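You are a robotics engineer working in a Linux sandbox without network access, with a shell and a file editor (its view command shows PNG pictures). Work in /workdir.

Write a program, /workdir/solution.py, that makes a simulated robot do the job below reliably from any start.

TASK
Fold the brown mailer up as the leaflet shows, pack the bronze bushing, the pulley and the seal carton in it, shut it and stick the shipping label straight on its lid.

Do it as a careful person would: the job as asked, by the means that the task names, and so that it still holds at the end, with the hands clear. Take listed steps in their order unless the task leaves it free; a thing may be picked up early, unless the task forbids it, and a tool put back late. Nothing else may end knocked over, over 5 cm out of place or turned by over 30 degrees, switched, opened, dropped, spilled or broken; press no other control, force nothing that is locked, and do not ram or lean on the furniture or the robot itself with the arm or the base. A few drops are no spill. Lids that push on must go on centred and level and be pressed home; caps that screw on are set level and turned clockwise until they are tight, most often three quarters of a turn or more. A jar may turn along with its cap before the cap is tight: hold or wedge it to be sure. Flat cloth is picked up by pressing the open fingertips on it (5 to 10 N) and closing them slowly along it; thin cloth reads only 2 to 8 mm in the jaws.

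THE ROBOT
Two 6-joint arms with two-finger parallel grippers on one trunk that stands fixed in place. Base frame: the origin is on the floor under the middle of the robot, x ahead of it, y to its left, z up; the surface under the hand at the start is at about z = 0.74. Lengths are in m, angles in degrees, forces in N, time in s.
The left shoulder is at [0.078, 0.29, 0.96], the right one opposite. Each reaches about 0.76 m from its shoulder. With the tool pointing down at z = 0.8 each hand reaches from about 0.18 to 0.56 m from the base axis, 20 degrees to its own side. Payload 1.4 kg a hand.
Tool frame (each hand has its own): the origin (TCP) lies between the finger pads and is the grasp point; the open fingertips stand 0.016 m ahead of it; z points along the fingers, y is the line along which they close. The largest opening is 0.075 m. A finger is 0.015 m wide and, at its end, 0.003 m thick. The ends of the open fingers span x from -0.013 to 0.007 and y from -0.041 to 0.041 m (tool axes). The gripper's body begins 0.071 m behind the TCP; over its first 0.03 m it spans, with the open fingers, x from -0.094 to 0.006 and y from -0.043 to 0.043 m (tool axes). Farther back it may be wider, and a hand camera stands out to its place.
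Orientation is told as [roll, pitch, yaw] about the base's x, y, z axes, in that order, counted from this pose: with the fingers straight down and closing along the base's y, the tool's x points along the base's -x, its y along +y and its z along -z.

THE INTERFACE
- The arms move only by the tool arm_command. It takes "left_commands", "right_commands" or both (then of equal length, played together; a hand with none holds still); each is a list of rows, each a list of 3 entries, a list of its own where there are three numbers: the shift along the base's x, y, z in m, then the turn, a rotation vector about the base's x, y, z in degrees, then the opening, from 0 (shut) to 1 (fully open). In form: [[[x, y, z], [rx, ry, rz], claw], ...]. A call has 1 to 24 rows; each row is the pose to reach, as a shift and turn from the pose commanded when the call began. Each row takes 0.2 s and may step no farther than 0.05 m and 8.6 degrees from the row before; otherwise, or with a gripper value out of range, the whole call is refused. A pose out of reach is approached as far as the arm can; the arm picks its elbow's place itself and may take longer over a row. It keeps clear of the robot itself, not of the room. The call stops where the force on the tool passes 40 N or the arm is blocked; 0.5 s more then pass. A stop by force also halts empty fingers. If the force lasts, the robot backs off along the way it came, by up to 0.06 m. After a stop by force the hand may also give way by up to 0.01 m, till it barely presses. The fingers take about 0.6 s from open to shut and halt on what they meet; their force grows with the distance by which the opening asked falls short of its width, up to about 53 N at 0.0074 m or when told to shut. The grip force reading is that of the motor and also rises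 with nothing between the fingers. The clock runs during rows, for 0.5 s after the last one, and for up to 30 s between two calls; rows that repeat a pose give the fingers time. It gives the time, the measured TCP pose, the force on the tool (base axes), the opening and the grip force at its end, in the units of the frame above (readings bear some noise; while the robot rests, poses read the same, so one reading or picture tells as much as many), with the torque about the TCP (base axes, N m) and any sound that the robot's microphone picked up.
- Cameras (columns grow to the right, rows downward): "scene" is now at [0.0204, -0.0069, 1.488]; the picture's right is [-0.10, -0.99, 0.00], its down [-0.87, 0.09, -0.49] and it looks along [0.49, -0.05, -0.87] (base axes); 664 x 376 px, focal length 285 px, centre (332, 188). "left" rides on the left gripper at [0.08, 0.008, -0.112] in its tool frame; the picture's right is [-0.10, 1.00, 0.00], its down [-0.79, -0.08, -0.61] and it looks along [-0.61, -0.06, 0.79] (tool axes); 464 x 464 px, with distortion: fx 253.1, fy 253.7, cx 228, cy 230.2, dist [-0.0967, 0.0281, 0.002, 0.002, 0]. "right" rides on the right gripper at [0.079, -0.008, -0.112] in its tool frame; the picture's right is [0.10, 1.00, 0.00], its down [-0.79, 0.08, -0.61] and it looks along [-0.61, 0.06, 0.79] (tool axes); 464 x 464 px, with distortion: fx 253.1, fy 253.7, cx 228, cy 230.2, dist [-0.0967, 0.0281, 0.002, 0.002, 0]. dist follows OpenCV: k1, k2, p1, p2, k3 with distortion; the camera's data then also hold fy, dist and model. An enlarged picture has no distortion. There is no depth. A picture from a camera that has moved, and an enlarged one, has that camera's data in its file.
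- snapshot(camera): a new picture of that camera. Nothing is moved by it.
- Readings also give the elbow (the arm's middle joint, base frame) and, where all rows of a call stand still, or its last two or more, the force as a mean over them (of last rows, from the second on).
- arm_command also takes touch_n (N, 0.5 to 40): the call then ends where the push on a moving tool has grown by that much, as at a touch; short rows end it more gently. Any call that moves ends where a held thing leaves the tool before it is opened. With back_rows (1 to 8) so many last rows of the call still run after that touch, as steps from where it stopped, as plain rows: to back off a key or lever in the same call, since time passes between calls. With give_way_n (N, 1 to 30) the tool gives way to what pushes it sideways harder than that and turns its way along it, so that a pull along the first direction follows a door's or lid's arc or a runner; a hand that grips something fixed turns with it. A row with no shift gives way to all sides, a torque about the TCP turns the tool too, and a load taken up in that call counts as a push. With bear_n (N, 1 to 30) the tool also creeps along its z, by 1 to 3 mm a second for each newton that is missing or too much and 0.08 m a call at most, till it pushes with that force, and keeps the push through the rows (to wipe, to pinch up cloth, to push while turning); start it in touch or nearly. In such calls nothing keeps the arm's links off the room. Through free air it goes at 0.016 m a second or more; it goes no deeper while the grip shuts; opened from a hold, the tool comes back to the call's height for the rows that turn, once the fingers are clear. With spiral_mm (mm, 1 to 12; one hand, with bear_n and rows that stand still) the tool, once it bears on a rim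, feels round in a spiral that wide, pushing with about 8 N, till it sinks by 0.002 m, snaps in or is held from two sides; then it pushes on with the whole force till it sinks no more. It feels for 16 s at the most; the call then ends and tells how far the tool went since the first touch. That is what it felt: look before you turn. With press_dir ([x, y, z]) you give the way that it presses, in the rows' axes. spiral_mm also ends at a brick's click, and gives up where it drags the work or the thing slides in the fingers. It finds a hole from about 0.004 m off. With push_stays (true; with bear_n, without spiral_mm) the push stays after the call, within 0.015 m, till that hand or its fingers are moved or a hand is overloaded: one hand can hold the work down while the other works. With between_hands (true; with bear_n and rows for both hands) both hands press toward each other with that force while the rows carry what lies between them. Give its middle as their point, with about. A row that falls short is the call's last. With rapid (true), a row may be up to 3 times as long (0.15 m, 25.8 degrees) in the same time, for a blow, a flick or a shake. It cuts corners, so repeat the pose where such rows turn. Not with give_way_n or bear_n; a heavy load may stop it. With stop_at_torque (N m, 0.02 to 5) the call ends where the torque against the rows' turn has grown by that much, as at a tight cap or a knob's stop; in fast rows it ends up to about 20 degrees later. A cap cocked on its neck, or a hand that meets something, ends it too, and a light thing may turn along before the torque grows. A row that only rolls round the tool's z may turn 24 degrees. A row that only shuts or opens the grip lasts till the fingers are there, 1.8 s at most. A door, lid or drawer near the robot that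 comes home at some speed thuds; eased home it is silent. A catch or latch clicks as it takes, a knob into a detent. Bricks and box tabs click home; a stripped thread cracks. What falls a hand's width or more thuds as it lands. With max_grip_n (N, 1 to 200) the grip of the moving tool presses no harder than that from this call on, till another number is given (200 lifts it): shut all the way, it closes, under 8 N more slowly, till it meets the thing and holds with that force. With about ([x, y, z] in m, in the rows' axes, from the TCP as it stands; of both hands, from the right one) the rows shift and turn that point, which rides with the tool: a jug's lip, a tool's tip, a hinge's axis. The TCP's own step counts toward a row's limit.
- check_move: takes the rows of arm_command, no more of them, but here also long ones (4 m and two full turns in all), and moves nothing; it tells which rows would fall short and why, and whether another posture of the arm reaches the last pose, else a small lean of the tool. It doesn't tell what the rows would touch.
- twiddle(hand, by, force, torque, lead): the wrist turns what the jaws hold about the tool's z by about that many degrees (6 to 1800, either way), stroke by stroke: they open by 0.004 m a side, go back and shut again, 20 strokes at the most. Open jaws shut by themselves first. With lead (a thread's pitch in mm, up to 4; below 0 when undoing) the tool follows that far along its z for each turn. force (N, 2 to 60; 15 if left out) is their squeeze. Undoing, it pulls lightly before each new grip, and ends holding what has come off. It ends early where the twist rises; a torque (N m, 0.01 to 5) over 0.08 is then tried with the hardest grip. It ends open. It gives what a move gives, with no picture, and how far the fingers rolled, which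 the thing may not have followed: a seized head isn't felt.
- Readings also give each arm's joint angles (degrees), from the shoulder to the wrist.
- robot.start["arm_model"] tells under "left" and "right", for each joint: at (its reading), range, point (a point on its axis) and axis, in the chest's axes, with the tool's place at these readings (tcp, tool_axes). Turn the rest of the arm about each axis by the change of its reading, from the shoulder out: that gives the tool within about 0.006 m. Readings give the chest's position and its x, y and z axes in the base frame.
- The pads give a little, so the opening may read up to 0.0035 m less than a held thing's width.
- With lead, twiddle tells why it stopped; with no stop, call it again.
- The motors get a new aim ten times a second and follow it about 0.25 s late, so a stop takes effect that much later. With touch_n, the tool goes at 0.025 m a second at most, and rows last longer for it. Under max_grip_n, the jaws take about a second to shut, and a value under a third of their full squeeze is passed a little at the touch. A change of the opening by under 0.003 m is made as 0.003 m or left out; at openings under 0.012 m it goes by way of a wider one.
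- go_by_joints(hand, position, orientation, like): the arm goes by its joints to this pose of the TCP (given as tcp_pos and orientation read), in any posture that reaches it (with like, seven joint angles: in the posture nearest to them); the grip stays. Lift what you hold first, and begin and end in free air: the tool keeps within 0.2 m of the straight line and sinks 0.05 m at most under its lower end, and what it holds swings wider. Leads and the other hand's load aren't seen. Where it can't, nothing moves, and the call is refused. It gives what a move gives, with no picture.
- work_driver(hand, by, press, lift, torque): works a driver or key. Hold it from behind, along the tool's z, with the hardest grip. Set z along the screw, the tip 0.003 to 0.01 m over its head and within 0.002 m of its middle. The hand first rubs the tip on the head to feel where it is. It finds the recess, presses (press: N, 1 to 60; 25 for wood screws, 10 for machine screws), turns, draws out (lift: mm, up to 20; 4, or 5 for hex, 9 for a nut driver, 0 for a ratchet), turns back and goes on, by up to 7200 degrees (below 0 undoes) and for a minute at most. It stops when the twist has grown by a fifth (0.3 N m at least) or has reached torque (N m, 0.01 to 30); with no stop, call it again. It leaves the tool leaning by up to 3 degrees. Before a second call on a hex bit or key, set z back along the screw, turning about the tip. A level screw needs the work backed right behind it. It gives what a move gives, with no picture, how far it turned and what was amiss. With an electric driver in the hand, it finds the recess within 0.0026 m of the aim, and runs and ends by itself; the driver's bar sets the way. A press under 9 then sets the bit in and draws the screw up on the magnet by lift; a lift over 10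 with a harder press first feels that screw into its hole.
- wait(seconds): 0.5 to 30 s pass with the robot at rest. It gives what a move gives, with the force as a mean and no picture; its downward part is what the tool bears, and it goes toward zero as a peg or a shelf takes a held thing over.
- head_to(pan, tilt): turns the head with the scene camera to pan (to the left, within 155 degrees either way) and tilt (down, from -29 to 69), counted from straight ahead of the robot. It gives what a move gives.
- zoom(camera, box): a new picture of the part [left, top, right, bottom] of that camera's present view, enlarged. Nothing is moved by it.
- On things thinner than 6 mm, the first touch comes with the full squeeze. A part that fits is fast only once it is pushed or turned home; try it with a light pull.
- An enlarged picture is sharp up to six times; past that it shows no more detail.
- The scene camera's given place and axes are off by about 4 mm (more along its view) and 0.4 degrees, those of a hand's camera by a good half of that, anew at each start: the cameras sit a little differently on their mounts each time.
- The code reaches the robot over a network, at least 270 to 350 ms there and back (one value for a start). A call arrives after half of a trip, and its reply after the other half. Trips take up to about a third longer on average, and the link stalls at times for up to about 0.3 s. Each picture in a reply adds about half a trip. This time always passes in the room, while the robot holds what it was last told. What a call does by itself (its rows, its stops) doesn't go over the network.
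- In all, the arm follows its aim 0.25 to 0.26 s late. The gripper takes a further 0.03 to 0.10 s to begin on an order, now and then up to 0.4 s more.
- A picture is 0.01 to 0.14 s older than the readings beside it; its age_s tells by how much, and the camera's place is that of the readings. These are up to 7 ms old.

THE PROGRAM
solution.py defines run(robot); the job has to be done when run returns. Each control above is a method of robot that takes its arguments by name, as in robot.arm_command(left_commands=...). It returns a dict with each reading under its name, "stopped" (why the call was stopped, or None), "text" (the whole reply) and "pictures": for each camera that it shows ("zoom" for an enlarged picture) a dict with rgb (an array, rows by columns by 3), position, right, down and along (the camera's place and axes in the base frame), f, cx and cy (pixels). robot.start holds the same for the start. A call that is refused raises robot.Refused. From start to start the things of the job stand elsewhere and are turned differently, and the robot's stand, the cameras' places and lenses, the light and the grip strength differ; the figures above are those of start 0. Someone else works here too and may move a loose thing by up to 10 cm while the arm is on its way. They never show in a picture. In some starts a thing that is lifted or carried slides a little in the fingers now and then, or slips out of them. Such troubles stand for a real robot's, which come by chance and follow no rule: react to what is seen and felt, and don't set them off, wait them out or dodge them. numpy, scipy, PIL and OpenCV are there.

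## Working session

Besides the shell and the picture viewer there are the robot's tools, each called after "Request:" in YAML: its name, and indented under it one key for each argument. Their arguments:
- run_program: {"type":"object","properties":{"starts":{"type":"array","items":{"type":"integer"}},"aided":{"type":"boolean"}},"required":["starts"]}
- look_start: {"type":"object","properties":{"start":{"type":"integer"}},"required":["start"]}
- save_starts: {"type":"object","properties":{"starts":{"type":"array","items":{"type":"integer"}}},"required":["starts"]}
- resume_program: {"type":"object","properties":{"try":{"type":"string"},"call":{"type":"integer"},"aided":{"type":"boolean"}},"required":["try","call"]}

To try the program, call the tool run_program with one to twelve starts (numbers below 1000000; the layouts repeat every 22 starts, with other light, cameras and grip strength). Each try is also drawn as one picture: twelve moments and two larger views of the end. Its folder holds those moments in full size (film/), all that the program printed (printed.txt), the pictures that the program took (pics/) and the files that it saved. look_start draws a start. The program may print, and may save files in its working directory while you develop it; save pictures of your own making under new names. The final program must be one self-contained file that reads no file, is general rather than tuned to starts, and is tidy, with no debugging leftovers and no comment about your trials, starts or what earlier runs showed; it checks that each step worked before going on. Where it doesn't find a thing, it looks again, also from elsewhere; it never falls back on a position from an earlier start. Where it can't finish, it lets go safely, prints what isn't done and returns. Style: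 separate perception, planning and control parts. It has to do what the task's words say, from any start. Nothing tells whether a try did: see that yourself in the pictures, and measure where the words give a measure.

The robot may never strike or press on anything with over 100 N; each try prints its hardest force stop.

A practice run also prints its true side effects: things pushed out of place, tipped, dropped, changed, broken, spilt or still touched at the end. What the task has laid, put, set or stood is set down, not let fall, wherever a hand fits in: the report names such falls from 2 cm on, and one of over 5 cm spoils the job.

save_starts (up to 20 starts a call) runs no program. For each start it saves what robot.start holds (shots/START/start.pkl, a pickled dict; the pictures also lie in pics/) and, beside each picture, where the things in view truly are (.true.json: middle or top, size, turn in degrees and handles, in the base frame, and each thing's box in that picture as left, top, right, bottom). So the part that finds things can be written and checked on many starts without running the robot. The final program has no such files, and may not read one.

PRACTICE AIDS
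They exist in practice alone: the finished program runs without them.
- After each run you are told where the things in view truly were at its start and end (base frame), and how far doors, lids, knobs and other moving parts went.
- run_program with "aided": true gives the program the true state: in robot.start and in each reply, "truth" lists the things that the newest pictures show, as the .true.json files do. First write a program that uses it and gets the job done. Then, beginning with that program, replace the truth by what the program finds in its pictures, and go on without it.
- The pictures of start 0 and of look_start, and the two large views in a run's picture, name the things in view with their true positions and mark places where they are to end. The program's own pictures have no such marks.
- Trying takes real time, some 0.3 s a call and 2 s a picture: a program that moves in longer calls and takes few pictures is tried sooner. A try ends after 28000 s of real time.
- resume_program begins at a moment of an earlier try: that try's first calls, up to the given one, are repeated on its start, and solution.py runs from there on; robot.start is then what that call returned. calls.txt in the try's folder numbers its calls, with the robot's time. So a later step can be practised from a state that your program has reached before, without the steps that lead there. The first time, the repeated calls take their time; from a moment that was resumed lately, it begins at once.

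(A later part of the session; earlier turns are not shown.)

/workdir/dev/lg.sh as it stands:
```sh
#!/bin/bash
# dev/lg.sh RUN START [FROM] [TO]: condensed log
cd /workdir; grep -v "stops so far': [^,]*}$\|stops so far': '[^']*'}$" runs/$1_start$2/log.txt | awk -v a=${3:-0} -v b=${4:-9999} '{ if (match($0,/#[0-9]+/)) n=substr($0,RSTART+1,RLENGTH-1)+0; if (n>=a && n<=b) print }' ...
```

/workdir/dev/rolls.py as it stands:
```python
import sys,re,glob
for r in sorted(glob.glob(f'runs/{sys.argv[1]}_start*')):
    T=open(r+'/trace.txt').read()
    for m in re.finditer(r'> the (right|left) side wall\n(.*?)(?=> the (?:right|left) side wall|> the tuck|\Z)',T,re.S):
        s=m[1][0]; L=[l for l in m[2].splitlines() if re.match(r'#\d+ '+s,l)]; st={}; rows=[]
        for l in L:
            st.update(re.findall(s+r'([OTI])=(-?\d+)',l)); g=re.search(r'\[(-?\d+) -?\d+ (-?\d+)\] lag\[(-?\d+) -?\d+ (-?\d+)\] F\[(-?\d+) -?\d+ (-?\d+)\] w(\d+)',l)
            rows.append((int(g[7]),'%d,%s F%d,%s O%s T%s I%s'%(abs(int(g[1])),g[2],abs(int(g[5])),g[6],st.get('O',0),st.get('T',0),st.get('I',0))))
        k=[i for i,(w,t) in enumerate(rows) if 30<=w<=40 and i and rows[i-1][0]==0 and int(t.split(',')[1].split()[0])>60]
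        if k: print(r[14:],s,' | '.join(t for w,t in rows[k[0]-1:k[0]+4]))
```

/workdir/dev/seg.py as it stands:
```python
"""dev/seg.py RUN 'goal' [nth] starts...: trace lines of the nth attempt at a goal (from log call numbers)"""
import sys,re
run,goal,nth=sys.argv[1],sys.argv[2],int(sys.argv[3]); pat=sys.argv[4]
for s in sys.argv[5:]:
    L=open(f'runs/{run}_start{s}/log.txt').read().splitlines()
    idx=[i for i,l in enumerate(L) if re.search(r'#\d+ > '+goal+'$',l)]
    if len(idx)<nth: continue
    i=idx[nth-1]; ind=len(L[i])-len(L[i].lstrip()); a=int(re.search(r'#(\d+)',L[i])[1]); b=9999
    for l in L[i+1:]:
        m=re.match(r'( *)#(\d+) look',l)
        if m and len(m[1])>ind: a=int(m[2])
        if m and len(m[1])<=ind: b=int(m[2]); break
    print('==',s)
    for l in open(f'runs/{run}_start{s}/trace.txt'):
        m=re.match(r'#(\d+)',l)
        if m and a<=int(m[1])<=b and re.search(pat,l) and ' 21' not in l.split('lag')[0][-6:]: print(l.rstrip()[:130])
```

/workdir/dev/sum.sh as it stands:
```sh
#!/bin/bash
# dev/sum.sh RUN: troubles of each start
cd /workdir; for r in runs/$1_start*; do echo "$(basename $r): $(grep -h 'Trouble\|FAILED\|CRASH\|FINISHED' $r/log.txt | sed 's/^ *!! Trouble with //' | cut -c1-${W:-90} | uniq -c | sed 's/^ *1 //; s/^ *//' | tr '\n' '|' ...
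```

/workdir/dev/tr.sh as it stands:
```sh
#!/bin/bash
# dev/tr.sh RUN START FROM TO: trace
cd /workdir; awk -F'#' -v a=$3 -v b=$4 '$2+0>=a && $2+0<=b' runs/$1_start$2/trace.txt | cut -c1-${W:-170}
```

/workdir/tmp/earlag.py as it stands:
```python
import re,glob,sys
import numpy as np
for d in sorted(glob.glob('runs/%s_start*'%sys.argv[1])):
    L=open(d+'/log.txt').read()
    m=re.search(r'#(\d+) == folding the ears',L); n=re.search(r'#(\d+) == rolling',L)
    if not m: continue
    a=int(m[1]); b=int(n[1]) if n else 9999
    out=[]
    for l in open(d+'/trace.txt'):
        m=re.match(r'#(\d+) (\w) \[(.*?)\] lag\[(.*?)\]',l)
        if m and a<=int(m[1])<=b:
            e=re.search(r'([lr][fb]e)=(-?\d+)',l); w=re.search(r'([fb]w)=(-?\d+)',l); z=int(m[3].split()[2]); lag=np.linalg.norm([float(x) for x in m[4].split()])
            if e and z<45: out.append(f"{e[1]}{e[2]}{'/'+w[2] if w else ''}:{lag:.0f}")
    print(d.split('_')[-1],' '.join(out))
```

Request:
run_program:
  starts: [21,113,124,205]
  aided: true

```text
start 21: the program ran to its end; ended at 1692 s after 681 calls; force stops 1, the hardest at 41 N; side effects: none; picture: runs/117_start21/film.png
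truly, at the start (base frame, m): brown mailer middle [0.494, -0.153, 0.741], turned 26.0 degrees; bronze bushing middle [0.506, 0.258, 0.749], turned 156.0 degrees; brown mailer inside top [0.493, -0.149, 0.743], turned 26.0 degrees; pulley middle [0.532, 0.158, 0.748], turned 57.0 degrees; seal carton middle [0.312, 0.337, 0.748], turned 2.0 degrees; shipping label middle [0.389, -0.375, 0.815], turned -84.0 degrees; brown mailer left back ear middle [0.357, -0.129, 0.741], turned to 0.0 degrees (shut 90.0, open 0.0); brown mailer left outer wall middle [0.382, -0.207, 0.741], turned to -0.0 degrees (shut 90.0, open 0.0); brown mailer left wall top middle [0.35, -0.223, 0.741], turned to -0.0 degrees (shut 90.0, open 0.0); brown mailer left inner wall middle [0.32, -0.237, 0.741], turned to -0.0 degrees (shut 90.0, open 0.0); brown mailer left lid wing middle [0.328, -0.051, 0.741], turned to 0.0 degrees (shut 90.0, open 0.0); brown mailer left front ear middle [0.429, -0.275, 0.741], turned to -0.0 degrees (shut 90.0, open 0.0); brown mailer back wall middle [0.458, -0.078, 0.741], turned to -0.0 degrees (shut 90.0, open 0.0); brown mailer tuck flap middle [0.388, 0.065, 0.741], turned to -0.0 degrees (shut 90.0, open 0.0); brown mailer lid middle [0.422, -0.005, 0.741], turned to -0.0 degrees (shut 90.0, open 0.0); label feeder middle [0.436, -0.37, 0.777], turned -84.0 degrees
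truly, at the end (base frame, m): brown mailer middle [0.402, 0.118, 0.741], turned -85.0 degrees; bronze bushing middle [0.38, 0.498, 0.749], turned -170.0 degrees; brown mailer inside top [0.406, 0.118, 0.743], turned -85.0 degrees; pulley middle [0.527, 0.397, 0.748], turned 89.0 degrees; seal carton middle [0.483, 0.499, 0.748], turned -72.0 degrees; shipping label middle [0.389, -0.375, 0.815], turned -84.0 degrees; label feeder middle [0.436, -0.37, 0.777], turned -84.0 degrees; brown mailer left lid wing middle [0.462, 0.228, 0.852], turned to 1.2 degrees (shut 90.0, open 0.0); brown mailer left wall top middle [0.395, 0.208, 0.805], turned to 79.9 degrees (shut 90.0, open 0.0); brown mailer left outer wall middle [0.394, 0.211, 0.773], turned to 89.6 degrees (shut 90.0, open 0.0); brown mailer left inner wall middle [0.395, 0.204, 0.775], turned to 99.3 degrees (shut 90.0, open 0.0); brown mailer left back ear middle [0.424, 0.21, 0.772], turned to 89.5 degrees (shut 90.0, open 0.0); brown mailer tuck flap middle [0.484, 0.125, 0.926], turned to 27.5 degrees (shut 90.0, open 0.0); brown mailer front wall middle [0.351, 0.114, 0.773], turned to 90.0 degrees (shut 90.0, open 0.0); brown mailer lid middle [0.471, 0.124, 0.852], turned to -19.0 degrees (shut 90.0, open 0.0)
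truly, parts that move: brown mailer left back ear turns from 90 (shut) to 0 (open) degrees: 0 at the start, -69.6 to 172 on the way, 89.5 at the end; brown mailer left outer wall turns from 90 (shut) to 0 (open) degrees: -0 at the start, -0.1 to 90.6 on the way, 89.6 at the end; brown mailer left wall top turns from 90 (shut) to 0 (open) degrees: -0 at the start, -1 to 98 on the way, 79.9 at the end; brown mailer left inner wall turns from 90 (shut) to 0 (open) degrees: -0 at the start, -0 to 110 on the way, 99.3 at the end; brown mailer left lid wing turns from 90 (shut) to 0 (open) degrees: 0 at the start, 0 to 5.5 on the way, 1.2 at the end; brown mailer left front ear turns from 90 (shut) to 0 (open) degrees: -0 at the start, -78.8 to 172 on the way, 89.5 at the end; brown mailer back wall turns from 90 (shut) to 0 (open) degrees: -0 at the start, -0.3 to 158.9 on the way, 89.2 at the end; brown mailer tuck flap turns from 90 (shut) to 0 (open) degrees: -0 at the start, -0 to 52.4 on the way, 27.5 at the end

start 113: the program ran to its end; ended at 1463 s after 586 calls; force stops 1, the hardest at 40 N; side effects: none; picture: runs/117_start113/film.png
truly, at the start (base frame, m): brown mailer middle [0.338, -0.001, 0.741], turned -105.0 degrees; bronze bushing middle [0.548, 0.393, 0.749], turned -131.0 degrees; brown mailer inside top [0.342, -0.002, 0.743], turned -105.0 degrees; pulley middle [0.503, 0.249, 0.748], turned -151.0 degrees; seal carton middle [0.418, 0.375, 0.748], turned 86.0 degrees; shipping label middle [0.409, -0.378, 0.815], turned -92.0 degrees; brown mailer right front ear middle [0.23, -0.088, 0.741], turned to -0.0 degrees (shut 90.0, open 0.0); brown mailer front wall middle [0.258, 0.02, 0.741], turned to 0.0 degrees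 (shut 90.0, open 0.0); brown mailer right outer wall middle [0.305, -0.122, 0.741], turned to -0.0 degrees (shut 90.0, open 0.0); brown mailer right wall top middle [0.296, -0.156, 0.741], turned to -0.0 degrees (shut 90.0, open 0.0); brown mailer right inner wall middle [0.287, -0.188, 0.741], turned to -0.0 degrees (shut 90.0, open 0.0); brown mailer right back ear middle [0.387, -0.131, 0.741], turned to 0.0 degrees (shut 90.0, open 0.0); brown mailer back wall middle [0.418, -0.023, 0.741], turned to -0.0 degrees (shut 90.0, open 0.0); brown mailer left front ear middle [0.289, 0.129, 0.741], turned to -0.0 degrees (shut 90.0, open 0.0); brown mailer left outer wall middle [0.371, 0.119, 0.741], turned to -0.0 degrees (shut 90.0, open 0.0); brown mailer right lid wing middle [0.469, -0.146, 0.741], turned to 0.0 degrees (shut 90.0, open 0.0)
truly, at the end (base frame, m): brown mailer middle [0.403, 0.132, 0.741], turned -89.0 degrees; bronze bushing middle [0.548, 0.393, 0.749], turned -131.0 degrees; brown mailer inside top [0.407, 0.132, 0.743], turned -89.0 degrees; pulley middle [0.385, 0.529, 0.748], turned -95.0 degrees; seal carton middle [0.298, 0.547, 0.748], turned 163.0 degrees; shipping label middle [0.409, -0.378, 0.815], turned -92.0 degrees; label feeder middle [0.457, -0.38, 0.777], turned -92.0 degrees; brown mailer left wall top middle [0.401, 0.222, 0.805], turned to 82.1 degrees (shut 90.0, open 0.0); brown mailer left lid wing middle [0.47, 0.238, 0.851], turned to 1.2 degrees (shut 90.0, open 0.0); brown mailer left outer wall middle [0.401, 0.225, 0.773], turned to 89.6 degrees (shut 90.0, open 0.0); brown mailer left inner wall middle [0.402, 0.218, 0.775], turned to 97.2 degrees (shut 90.0, open 0.0); brown mailer left back ear middle [0.43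, 0.222, 0.772], turned to 89.5 degrees (shut 90.0, open 0.0); brown mailer front wall middle [0.351, 0.131, 0.773], turned to 89.3 degrees (shut 90.0, open 0.0); brown mailer tuck flap middle [0.487, 0.133, 0.926], turned to 23.6 degrees (shut 90.0, open 0.0); brown mailer lid middle [0.472, 0.133, 0.851], turned to -20.0 degrees (shut 90.0, open 0.0)
truly, parts that move: brown mailer right front ear turns from 90 (shut) to 0 (open) degrees: -0 at the start, -78.7 to 172 on the way, 89.5 at the end; brown mailer front wall turns from 90 (shut) to 0 (open) degrees: 0 at the start, 0 to 162.9 on the way, 89.3 at the end; brown mailer right outer wall turns from 90 (shut) to 0 (open) degrees: -0 at the start, -0.1 to 90.7 on the way, 89.6 at the end; brown mailer right wall top turns from 90 (shut) to 0 (open) degrees: -0 at the start, -0.7 to 97.9 on the way, 82.5 at the end; brown mailer right inner wall turns from 90 (shut) to 0 (open) degrees: -0 at the start, -0 to 110.7 on the way, 96.8 at the end; brown mailer right back ear turns from 90 (shut) to 0 (open) degrees: 0 at the start, -67.8 to 169.8 on the way, 89.5 at the end; brown mailer back wall turns from 90 (shut) to 0 (open) degrees: -0 at the start, -0 to 158 on the way, 89.9 at the end; brown mailer left front ear turns from 90 (shut) to 0 (open) degrees: -0 at the start, -78.7 to 172 on the way, 89.5 at the end

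start 124: the program ran to its end; ended at 1804 s after 767 calls; force stops 1, the hardest at 40 N; side effects: none; picture: runs/117_start124/film.png
truly, at the start (base frame, m): brown mailer middle [0.425, -0.04, 0.741], turned -87.0 degrees; bronze bushing middle [0.616, 0.253, 0.749], turned 130.0 degrees; brown mailer inside top [0.429, -0.04, 0.743], turned -87.0 degrees; pulley middle [0.391, 0.333, 0.748], turned -80.0 degrees; seal carton middle [0.477, 0.256, 0.748], turned 62.0 degrees; shipping label middle [0.513, -0.358, 0.815], turned -93.0 degrees; brown mailer front wall middle [0.342, -0.045, 0.741], turned to 0.0 degrees (shut 90.0, open 0.0); brown mailer right front ear middle [0.349, -0.157, 0.741], turned to -0.0 degrees (shut 90.0, open 0.0); brown mailer right outer wall middle [0.431, -0.165, 0.741], turned to -0.0 degrees (shut 90.0, open 0.0); brown mailer left front ear middle [0.337, 0.068, 0.741], turned to -0.0 degrees (shut 90.0, open 0.0); brown mailer right wall top middle [0.433, -0.2, 0.741], turned to -0.0 degrees (shut 90.0, open 0.0); brown mailer right inner wall middle [0.435, -0.234, 0.741], turned to -0.0 degrees (shut 90.0, open 0.0); brown mailer back wall middle [0.508, -0.036, 0.741], turned to -0.0 degrees (shut 90.0, open 0.0); brown mailer left outer wall middle [0.418, 0.085, 0.741], turned to -0.0 degrees (shut 90.0, open 0.0); brown mailer right back ear middle [0.512, -0.148, 0.741], turned to 0.0 degrees (shut 90.0, open 0.0); brown mailer left wall top middle [0.416, 0.12, 0.741], turned to -0.0 degrees (shut 90.0, open 0.0)
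truly, at the end (base frame, m): brown mailer middle [0.412, 0.12, 0.741], turned -86.0 degrees; bronze bushing middle [0.458, 0.528, 0.749], turned 142.0 degrees; brown mailer inside top [0.416, 0.121, 0.743], turned -86.0 degrees; pulley middle [0.366, 0.533, 0.748], turned -44.0 degrees; seal carton middle [0.527, 0.397, 0.748], turned -1.0 degrees; shipping label middle [0.513, -0.358, 0.815], turned -93.0 degrees; brown mailer left inner wall middle [0.397, 0.314, 0.742], turned to -0.0 degrees (shut 90.0, open 0.0); brown mailer left wall top middle [0.399, 0.28, 0.742], turned to 0.1 degrees (shut 90.0, open 0.0); brown mailer left lid wing middle [0.476, 0.231, 0.85], turned to 1.1 degrees (shut 90.0, open 0.0); brown mailer left outer wall middle [0.402, 0.245, 0.742], turned to 0.0 degrees (shut 90.0, open 0.0); brown mailer left front ear middle [0.376, 0.205, 0.771], turned to 96.4 degrees (shut 90.0, open 0.0); label feeder middle [0.561, -0.361, 0.777], turned -93.0 degrees; brown mailer left back ear middle [0.435, 0.209, 0.772], turned to 97.7 degrees (shut 90.0, open 0.0); brown mailer front wall middle [0.361, 0.117, 0.773], turned to 90.7 degrees (shut 90.0, open 0.0); brown mailer tuck flap middle [0.504, 0.128, 0.924], turned to 22.2 degrees (shut 90.0, open 0.0); brown mailer lid middle [0.484, 0.126, 0.85], turned to -21.9 degrees (shut 90.0, open 0.0)
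truly, parts that move: brown mailer front wall turns from 90 (shut) to 0 (open) degrees: 0 at the start, 0 to 160.1 on the way, 90.7 at the end; brown mailer right front ear turns from 90 (shut) to 0 (open) degrees: -0 at the start, -68.5 to 172 on the way, 88.9 at the end; brown mailer right outer wall turns from 90 (shut) to 0 (open) degrees: -0 at the start, -0.1 to 6.9 on the way, 0.5 at the end; brown mailer left front ear turns from 90 (shut) to 0 (open) degrees: -0 at the start, -68.5 to 172 on the way, 96.4 at the end; brown mailer right wall top turns from 90 (shut) to 0 (open) degrees: -0 at the start, -16.3 to 9.4 on the way, -5.3 at the end; brown mailer right inner wall turns from 90 (shut) to 0 (open) degrees: -0 at the start, -0 to 101 on the way, 53.5 at the end; brown mailer back wall turns from 90 (shut) to 0 (open) degrees: -0 at the start, -0 to 159.2 on the way, 88.7 at the end; brown mailer left outer wall turns from 90 (shut) to 0 (open) degrees: -0 at the start, -0 to 1.1 on the way, 0 at the end

start 205: the program ran to its end; ended at 1411 s after 591 calls; force stops 0; side effects: none; picture: runs/117_start205/film.png
truly, at the start (base frame, m): brown mailer middle [0.376, -0.055, 0.742], turned -75.0 degrees; bronze bushing middle [0.508, 0.3, 0.749], turned -97.0 degrees; brown mailer inside top [0.38, -0.054, 0.743], turned -75.0 degrees; pulley middle [0.475, 0.395, 0.748], turned 72.0 degrees; seal carton middle [0.588, 0.158, 0.748], turned 143.0 degrees; shipping label middle [0.365, -0.341, 0.815], turned -98.0 degrees; brown mailer front wall middle [0.296, -0.077, 0.742], turned to -0.0 degrees (shut 90.0, open 0.0); brown mailer right front ear middle [0.326, -0.185, 0.742], turned to -0.0 degrees (shut 90.0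, open 0.0); brown mailer right outer wall middle [0.408, -0.176, 0.742], turned to 0.0 degrees (shut 90.0, open 0.0); brown mailer right wall top middle [0.417, -0.21, 0.742], turned to -0.0 degrees (shut 90.0, open 0.0); brown mailer left front ear middle [0.268, 0.033, 0.742], turned to -0.0 degrees (shut 90.0, open 0.0); brown mailer back wall middle [0.456, -0.034, 0.741], turned to 0.0 degrees (shut 90.0, open 0.0); brown mailer right back ear middle [0.484, -0.143, 0.741], turned to 0.0 degrees (shut 90.0, open 0.0); brown mailer left outer wall middle [0.344, 0.066, 0.742], turned to -0.0 degrees (shut 90.0, open 0.0); brown mailer right inner wall middle [0.426, -0.243, 0.742], turned to -0.0 degrees (shut 90.0, open 0.0); brown mailer left wall top middle [0.335, 0.099, 0.742], turned to 0.0 degrees (shut 90.0, open 0.0)
truly, at the end (base frame, m): brown mailer middle [0.402, 0.116, 0.741], turned -83.0 degrees; bronze bushing middle [0.498, 0.458, 0.749], turned -64.0 degrees; brown mailer inside top [0.406, 0.116, 0.743], turned -83.0 degrees; pulley middle [0.365, 0.534, 0.748], turned 90.0 degrees; seal carton middle [0.454, 0.533, 0.748], turned -162.0 degrees; shipping label middle [0.365, -0.341, 0.815], turned -98.0 degrees; label feeder middle [0.412, -0.348, 0.777], turned -98.0 degrees; brown mailer left lid wing middle [0.456, 0.228, 0.852], turned to 1.2 degrees (shut 90.0, open 0.0); brown mailer left wall top middle [0.391, 0.205, 0.805], turned to 81.2 degrees (shut 90.0, open 0.0); brown mailer left outer wall middle [0.391, 0.209, 0.773], turned to 89.6 degrees (shut 90.0, open 0.0); brown mailer left inner wall middle [0.392, 0.202, 0.775], turned to 98.1 degrees (shut 90.0, open 0.0); brown mailer left back ear middle [0.42, 0.209, 0.771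], turned to 89.5 degrees (shut 90.0, open 0.0); brown mailer tuck flap middle [0.483, 0.126, 0.927], turned to 21.7 degrees (shut 90.0, open 0.0); brown mailer lid middle [0.469, 0.124, 0.852], turned to -19.1 degrees (shut 90.0, open 0.0); brown mailer front wall middle [0.351, 0.109, 0.773], turned to 89.8 degrees (shut 90.0, open 0.0)
truly, parts that move: brown mailer front wall turns from 90 (shut) to 0 (open) degrees: -0 at the start, -0 to 163 on the way, 89.8 at the end; brown mailer right front ear turns from 90 (shut) to 0 (open) degrees: -0 at the start, -78.8 to 172 on the way, 89.5 at the end; brown mailer right outer wall turns from 90 (shut) to 0 (open) degrees: 0 at the start, -0.1 to 90.6 on the way, 89.6 at the end; brown mailer right wall top turns from 90 (shut) to 0 (open) degrees: -0 at the start, -0.7 to 98 on the way, 81 at the end; brown mailer left front ear turns from 90 (shut) to 0 (open) degrees: -0 at the start, -78.8 to 172 on the way, 89.5 at the end; brown mailer back wall turns from 90 (shut) to 0 (open) degrees: 0 at the start, 0 to 158.4 on the way, 90.4 at the end; brown mailer right back ear turns from 90 (shut) to 0 (open) degrees: 0 at the start, -69.4 to 172 on the way, 89.5 at the end; brown mailer left outer wall turns from 90 (shut) to 0 (open) degrees: -0 at the start, -0.1 to 90.6 on the way, 89.6 at the end
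```

```bash
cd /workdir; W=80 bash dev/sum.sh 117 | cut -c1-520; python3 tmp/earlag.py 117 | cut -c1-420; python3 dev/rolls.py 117
```

```text
117_start113: setting the pulley aside: stopped in row 6 (left hand): the held thing left the |dragging the blank: stopped in row 11 (left hand): the force on the tool passed |FINISHED|
117_start124: dragging the blank: stopped in row 9 (left hand): the force on the tool passed i|FAILED the right side wall did not come right|
117_start205: FINISHED|
117_start21: the front wall: stopped in row 6 (left hand): the force on the tool passed its l|the right side wall: the right hand is held up|FINISHED|
start113 lbe-21:4 lbe2:3 lbe24/81:3 lbe51/85:2 lbe72:5 lbe125/80:2 lbe172:4 lbe97:2 lfe-38:3 lfe-20/87:1 lfe0:4 lfe16:4 lfe2:5 lfe10/83:1 lfe36:4 lfe54:4 lfe78:4 lfe132:4 lfe172/81:5 lfe97:2 rbe-21:4 rbe-11/82:7 rbe22:7 rbe40/85:3 rbe68:6 rbe119/79:2 rbe170/71:5 rbe95:4 rfe-36:4 rfe-20/88:3 rfe-5/93:5 rfe26:3 rfe44:11 rfe59:13 rfe126/87:2 rfe172/76:6 rfe98/79:4
start124 lbe-35/82:6 lbe-18:4 lbe10/83:6 lbe45:4 lbe73:1 lbe125:3 lbe172/80:3 lbe98:2 lfe-28:4 lfe-11/85:2 lfe10/88:8 lfe-2:1 lfe6:2 lfe27:5 lfe48:5 lfe76/81:5 lfe130/83:5 lfe172/78:6 lfe97:4 rbe-33:4 rbe-19:8 rbe3:12 rbe37:12 rbe69/76:7 rbe119:2 rbe172/65:8 rbe97/70:2 rfe-21:6 rfe-9/90:6 rfe16/93:3 rfe31:9 rfe59:14 rfe126/85:5 rfe172/80:5 rfe97:4
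start205 lbe-24:3 lbe-7/88:2 lbe14:3 lbe47:2 lbe71:3 lbe128/80:5 lbe172:4 lbe97:1 lfe-27/88:2 lfe6:1 lfe20:1 lfe5:3 lfe8/83:3 lfe31:2 lfe55/87:4 lfe70:4 lfe126:3 lfe172/81:5 lfe97:3 rbe-27:3 rbe-14/83:6 rbe13:8 rbe37:4 rbe62/90:4 rbe121/82:3 rbe172/66:7 rbe96/69:1 rfe-33:2 rfe-18/90:1 rfe5/93:4 rfe30:3 rfe52:6 rfe62:10 rfe127/85:2 rfe172/80:6 rfe96:5
start21 lbe-31/83:3 lbe-5:4 lbe22:4 lbe52/85:2 lbe78:2 lbe129/82:2 lbe172/80:4 lbe97:1 lfe-38:3 lfe-20/89:2 lfe-0:5 lfe13:5 lfe-0:3 lfe7/85:2 lfe28:2 lfe49/91:2 lfe79:3 lfe133/85:5 lfe172/81:5 lfe97:1 rbe-30:6 rbe-13/82:10 rbe12:12 rbe41:12 rbe68/77:8 rbe119:3 rbe172/66:11 rbe97/70:4 rfe-32:3 rfe-20/90:3 rfe6/93:3 rfe31:1 rfe56:6 rfe68:7 rfe128/86:1 rfe172/78:6 rfe97:4
113 r 89,81 F6,2 O90 T6 I23 | 101,82 F1,2 O90 T24 I30 | 99,78 F6,6 O90 T33 I34 | 83,63 F1,4 O90 T79 I32 | 84,58 F3,2 O90 T87 I32
113 l 89,82 F6,0 O91 T7 I20 | 93,83 F0,1 O91 T31 I32 | 89,77 F2,5 O91 T41 I32 | 88,69 F0,6 O91 T59 I32 | 89,62 F1,4 O91 T77 I32
124 r 79,78 F4,0 O1 T-16 I41 | 98,81 F4,-1 O1 T-16 I41 | 98,72 F3,1 O1 T-16 I41 | 97,66 F3,0 O1 T-16 I41 | 97,60 F3,-0 O1 T-16 I41
124 r 78,77 F3,-1 O1 T-16 I42 | 96,84 F4,-0 O1 T-16 I42 | 97,70 F1,1 O1 T-16 I42 | 97,63 F4,-0 O1 T-16 I42 | 93,61 F2,0 O1 T-16 I42
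124 r 79,80 F2,-0 O0 T-4 I54 | 96,80 F4,-0 O0 T-4 I54 | 97,69 F0,1 O0 T-4 I54 | 97,64 F3,-0 O0 T-4 I54 | 96,61 F3,1 O0 T-4 I54
124 r 78,82 F3,-0 O0 T-5 I54 | 97,82 F3,0 O0 T-5 I54 | 99,69 F1,1 O0 T-5 I54 | 96,63 F3,0 O0 T-5 I54 | 93,62 F3,1 O0 T-5 I54
124 r 79,80 F2,-0 O0 T-5 I54 | 96,81 F3,0 O0 T-5 I54 | 96,72 F0,1 O0 T-5 I54 | 97,64 F1,1 O0 T-5 I54 | 96,59 F4,-0 O0 T-5 I54
205 r 88,81 F6,1 O91 T4 I18 | 101,84 F2,2 O91 T17 I29 | 98,81 F4,5 O91 T22 I32 | 83,65 F0,4 O91 T78 I30 | 83,58 F4,1 O91 T91 I30
205 l 90,82 F5,1 O91 T9 I22 | 93,83 F1,2 O91 T31 I34 | 89,76 F1,4 O91 T45 I34 | 89,68 F0,4 O91 T65 I34 | 88,63 F1,4 O91 T76 I34
21 r 90,81 F8,3 O91 T6 I18 | 106,82 F0,2 O91 T19 I23 | 102,81 F8,6 O91 T24 I23 | 97,74 F8,9 O91 T65 I25 | 97,73 F6,14 O91 T67 I25
21 r 78,81 F5,1 O88 T52 I18 | 96,83 F3,1 O82 T55 I22 | 94,73 F1,4 O80 T70 I27 | 94,67 F2,5 O80 T82 I27 | 93,66 F1,8 O80 T82 I30
21 l 88,83 F5,0 O90 T11 I29 | 91,83 F0,1 O90 T33 I37 | 87,76 F1,4 O90 T42 I37 | 88,68 F1,4 O90 T60 I37 | 89,62 F0,4 O90 T71 I37
```

```bash
cd /workdir && n=$(grep -m1 "== rolling" runs/117_start124/log.txt | grep -o "^#[0-9]*" | tr -d '#'); echo $n; W=170 bash dev/lg.sh 117 124 $n 770 | head -50
```

```text
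441
#441 look p81 4s (402,136,-90) d(0,0,0) rfe=97 
#441 == rolling the side walls (1242 s)
#441 > the right side wall
  #441 > righting the back wall
  #456 look p84 4s (402,136,-90) d(0,1,0) bw=91 
  #456 > righting the front wall
  #474 look p87 4s (402,136,-90) d(1,0,0) fw=91 
  #474 > the right inner wall
    pinch right [163. -28.] z [-0.0, 0.34, -0.94] tilt 36 cost 5.7
  #487 look p89 4s (402,138,-89) d(1,-0,-0) rI=54 rT=-11 ERR rI-11 rT+11
#540 look p92 5s (405,137,-89) d(-0,0,0) rbe=90 rfe=88 rI=41 rT=-16 ERR rI+9 rT-11
#540 > the right side wall
#591 look p95 5s (407,137,-88) d(0,-0,0)  ERR rI-71 rT+68
#591 > the right side wall
  #591 > the right inner wall
    pinch right [163. -28.] z [-0.0, 0.34, -0.94] tilt 36 cost 9.8
  #604 look p97 5s (408,125,-88) d(1,0,0) rfe=97 rI=54 rT=-4 ERR rfe-11 rI-42 rT+43
#659 look p100 5s (410,123,-87) d(0,-0,0) rfe=88 
#659 > the right side wall
#712 look p103 5s (411,123,-87) d(-0,-0,0)  
#712 > the right side wall
#767 look p106 5s (412,120,-86) d(0,0,0)  
FAILED the right side wall did not come right
calls 767 real 2361 s
```

```bash
cd /workdir && bash dev/tr.sh 117 124 475 522 | cut -c1-120; echo; python3 dev/seg.py 117 'the right inner wall' 1 ' r \[1[5-9][0-9] ' 21 205 | cut -c1-110
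```

```text
#475 r [194 -51 46] lag[-0 8 -1] F[-1 -1 1] w75  
#477 r [195 -34 7] lag[-0 6 0] F[-0 -1 4] w75  
#478 r [195 -33 7] lag[-1 5 0] F[-1 -3 5] w75  
#479 r [195 -33 7] lag[-1 5 0] F[-0 -4 6] w75  
#480 r [194 -33 7] lag[-0 5 -0] F[-1 -3 6] w75  
#481 r [197 -36 2] lag[-3 8 -1] F[-1 -4 29] w74  
#482 r [200 -37 1] lag[-6 9 -0] F[0 -2 29] w67 (402,131,-90) 
#483 r [187 -37 27] lag[1 9 -5] F[4 -3 27] w64  rfe=102 rI=30 rT=9
#484 r [190 -38 30] lag[2 0 0] F[-0 2 20] w73 (403,133,-90) rbe=94 rfe=98 rI=54 rT=0
#485 r [193 -27 80] lag[-1 -1 -4] F[-3 3 -1] w74 (402,138,-89) bw=89 rT=-11
#486 r [640 -143 218] lag[-3 0 3] F[3 2 1] w74  
#488 l [-57 -7 65] lag[-0 4 1] F[-1 -0 1] w0  
#490 l [-36 18 11] lag[0 1 3] F[-0 -2 1] w0  
#491 l [-38 20 8] lag[2 -1 -1] F[-0 -3 22] w0 (403,137,-89) 
#493 r [252 -15 46] lag[-4 2 2] F[-0 -0 1] w0  
#494 r [235 -21 18] lag[-3 4 2] F[1 1 1] w0  
#495 r [225 -19 5] lag[-2 1 -1] F[2 -0 3] w0  
#496 r [225 -19 5] lag[-2 1 -1] F[2 2 3] w0  
#497 r [225 -19 5] lag[-3 1 -1] F[2 -0 3] w0  
#498 r [222 -18 5] lag[0 -1 -1] F[1 -1 2] w0  
#499 r [199 -21 6] lag[1 2 -2] F[1 -3 2] w0  
#500 r [181 -20 66] lag[2 2 -0] F[2 0 -1] w0  rI=71 rO=7 rT=-2
#501 r [122 -20 101] lag[1 1 1] F[2 -5 0] w0  rI=54 rO=1
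#502 r [183 -20 34] lag[-1 1 0] F[1 -4 1] w0  rI=41 rT=-16
#503 r [112 -19 78] lag[9 -0 2] F[1 0 -2] w0  
#504 r [74 -18 80] lag[7 0 3] F[-3 2 1] w0 (404,138,-89) 
#505 r [74 -18 79] lag[8 -0 4] F[-4 3 0] w0  
#506 r [79 -20 78] lag[8 2 8] F[-4 4 0] w0  
#507 r [98 -22 81] lag[9 2 8] F[-4 4 -1] w36  
#508 r [98 -24 72] lag[6 3 12] F[3 -3 1] w33  
#509 r [97 -24 66] lag[4 5 14] F[3 -3 0] w33  
#510 r [97 -23 60] lag[3 5 15] F[3 -4 -0] w36  
#511 r [94 -27 34] lag[-6 5 10] F[2 -1 0] w39  
#512 r [89 -25 11] lag[-4 3 7] F[1 0 2] w33  
#513 r [87 -23 9] lag[-1 1 -1] F[-2 2 4] w28  
#514 r [88 -21 10] lag[-2 -1 -2] F[1 -1 0] w2  rbe=91 rfe=90
#515 r [89 -20 10] lag[-1 -1 -0] F[-5 3 -0] w2  
#516 r [90 -21 9] lag[-1 -0 0] F[0 0 0] w20  
#517 r [91 -20 25] lag[-2 -0 1] F[1 -0 -2] w20  
#518 r [90 -20 26] lag[-0 -0 0] F[1 -1 -0] w2 (404,137,-89) 
#519 r [91 -19 21] lag[-1 -1 1] F[-0 0 16] w3  fw=93
#520 r [90 -19 9] lag[-1 -1 8] F[1 -0 19] w3  
#521 r [91 -19 8] lag[-0 -0 0] F[-1 -0 5] w3  
#522 r [89 -18 9] lag[2 -1 -0] F[-2 0 4] w20  

== 21
#534 r [194 -43 45] lag[-0 0 0] F[-0 -1 1] w75
#536 r [196 -29 6] lag[-2 1 1] F[0 -1 6] w75
#537 r [196 -29 6] lag[-2 1 1] F[-0 -1 6] w75
#538 r [196 -30 6] lag[-2 2 1] F[0 -3 7] w75
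#539 r [196 -29 6] lag[-2 1 1] F[-0 -1 7] w75
#540 r [199 -32 1] lag[-5 4 -0] F[-0 -2 29] w75
#542 r [188 -33 25] lag[0 5 -3] F[3 -2 26] w62 (397,123,-91) rI=36 rT=3
#543 r [192 -33 28] lag[1 -0 1] F[-0 2 19] w73  rI=14 rT=1
#544 r [191 -26 77] lag[1 -2 -1] F[-4 2 -0] w74
== 205
#479 r [195 -46 43] lag[-2 3 2] F[-0 -0 2] w75
#481 r [195 -28 6] lag[-1 0 1] F[0 -1 0] w75
#482 r [195 -28 6] lag[-1 1 1] F[-1 -0 1] w75
#483 r [194 -33 1] lag[-0 5 0] F[-2 0 26] w74
#484 r [198 -34 -1] lag[-3 6 2] F[-0 0 26] w59 (398,131,-88) bw=91
#486 r [195 -31 27] lag[0 -0 -0] F[0 2 19] w74  rI=15
#487 r [191 -27 76] lag[0 -1 0] F[-4 2 -1] w75
```

```bash
cd /workdir && for r in 115 117; do for d in runs/${r}_start*; do echo -n "$(basename $d) "; sed -n '/== rolling/,/== folding the tuck/p' $d/log.txt | grep -E "^#[0-9]+ look|^  #[0-9]+ look.*[lr]I=" | sed -E 's/.*s \(([-0-9,]+)[^)]*\) d\([^)]*\)(.*)/(\1)/' | tr '\n' ' '; echo; done; done; python3 dev/seg.py 117 'the right side wall' 1 ' r \[' 21 | sed -n '8,30p' | cut -c1-110;  python3 dev/seg.py 117 'the left side wall' 1 ' l \[' 205 | sed -n '8,26p' | cut -c1-110
```

```text
115_start101 (402,132,-90) (402,132,-90) (405,131,-88) (405,121,-85) 
115_start102 (407,129,-92) (407,129,-92) (407,132,-91) (410,92,-79) 
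115_start106 (401,131,-89) (402,130,-89) (402,136,-89) (402,137,-89) 
115_start111 (401,130,-90) (401,130,-90) (402,134,-89) (405,109,-81) 
115_start113 (401,127,-91) 
115_start124 (408,136,-90) (408,130,-90) (408,130,-90) (408,129,-90) (409,130,-90) (412,109,-83) 
115_start127 (402,131,-91) (402,131,-91) (403,131,-90) (406,102,-82) 
115_start132 
115_start21 
115_start31 (393,104,-98) (399,132,-91) (401,131,-90) (401,130,-90) 
115_start32 (398,136,-93) (397,136,-93) (399,140,-92) (399,140,-92) 
115_start35 (397,126,-96) (398,133,-90) (398,137,-90) (398,131,-88) 
117_start113 (400,127,-91) (398,127,-91) (403,132,-89) (403,132,-89) 
117_start124 (402,138,-89) (405,137,-89) (407,137,-88) (408,125,-88) (410,123,-87) (411,123,-87) (412,120,-86) 
117_start205 (398,130,-88) (403,133,-85) (401,136,-89) (402,116,-83) 
117_start21 (397,123,-91) (395,115,-94) (401,131,-90) (403,133,-89) (402,118,-85) 
#559 r [222 -18 5] lag[-2 -0 -0] F[1 -1 2] w0
#560 r [186 -21 63] lag[-3 3 3] F[2 0 -1] w0  rI=34 rO=15 rT=12
#561 r [125 -21 98] lag[-3 1 4] F[3 -2 -0] w0  rI=26 rO=62 rT=8
#562 r [184 -20 33] lag[-1 0 1] F[1 -2 1] w0  rI=16 rO=28 rT=1
#563 r [116 -16 84] lag[5 -2 -2] F[3 -3 1] w0  rI=18 rO=73 rT=3
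#564 r [91 -17 81] lag[-9 -1 2] F[6 -3 1] w0  rO=91 rT=6
#565 r [91 -17 81] lag[-9 -1 2] F[6 -3 1] w0
#566 r [90 -17 81] lag[-15 -1 4] F[8 -3 3] w0
#567 r [106 -18 82] lag[-16 -5 3] F[-0 3 2] w36  rbe=99 rI=23 rT=19
#568 r [102 -18 81] lag[-19 -7 -3] F[8 -2 6] w32  rT=24
#569 r [97 -18 74] lag[-19 -10 -6] F[8 -1 9] w32  rI=25 rT=65
#570 r [97 -19 73] lag[-20 -12 -15] F[6 2 14] w35  rbe=97 rT=67
#571 r [99 -18 72] lag[-11 -4 -28] F[6 -3 16] w40  rI=23 rT=69
#572 r [100 -31 144] lag[-2 -3 1] F[-1 -0 -1] w41  rI=16 rT=38
#565 l [-126 -17 100] lag[0 -1 1] F[-4 2 -1] w0  lI=28 lO=63 lT=8
#566 l [-184 -21 32] lag[1 1 2] F[1 -3 1] w0  lI=17 lO=28 lT=1
#567 l [-118 -18 80] lag[-4 -0 1] F[-1 3 -0] w0  lO=74
#568 l [-91 -16 81] lag[10 -1 2] F[-3 4 1] w0  lI=20 lO=91 lT=7
#569 l [-91 -16 81] lag[10 -1 1] F[-2 4 1] w0
#570 l [-90 -17 82] lag[15 -2 2] F[-5 1 1] w0  lI=22 lT=9
#571 l [-93 -20 83] lag[2 -4 1] F[-1 4 2] w36  lI=34 lT=31
#572 l [-89 -20 76] lag[-1 -5 1] F[-1 1 4] w36  lT=45
#573 l [-89 -20 68] lag[-6 -6 2] F[0 1 4] w36  lT=65
#574 l [-88 -22 63] lag[-10 -6 1] F[1 0 4] w36  lT=76
#575 l [-84 -21 45] lag[-4 -1 -1] F[1 -1 2] w39  lbe=94 lfe=94 lI=36 lO=89 lT=98
#576 l [-81 -21 17] lag[-4 -1 1] F[0 -0 2] w33  lbe=90 lfe=90 lI=57
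#577 l [-84 -21 10] lag[-2 -1 -2] F[1 1 6] w28  lI=64
#578 l [-91 -22 9] lag[5 -0 -1] F[-1 1 5] w9  lI=109 lT=71
#579 l [-92 -21 10] lag[2 -1 -1] F[1 2 2] w9
#580 l [-92 -21 10] lag[1 -1 -1] F[1 1 -1] w20
#581 l [-93 -23 25] lag[1 1 1] F[1 0 -2] w20
#582 l [-93 -23 25] lag[1 2 1] F[1 -1 -1] w9
#583 l [-92 -22 24] lag[0 1 -2] F[1 -1 18] w9  lI=108 lT=73
```

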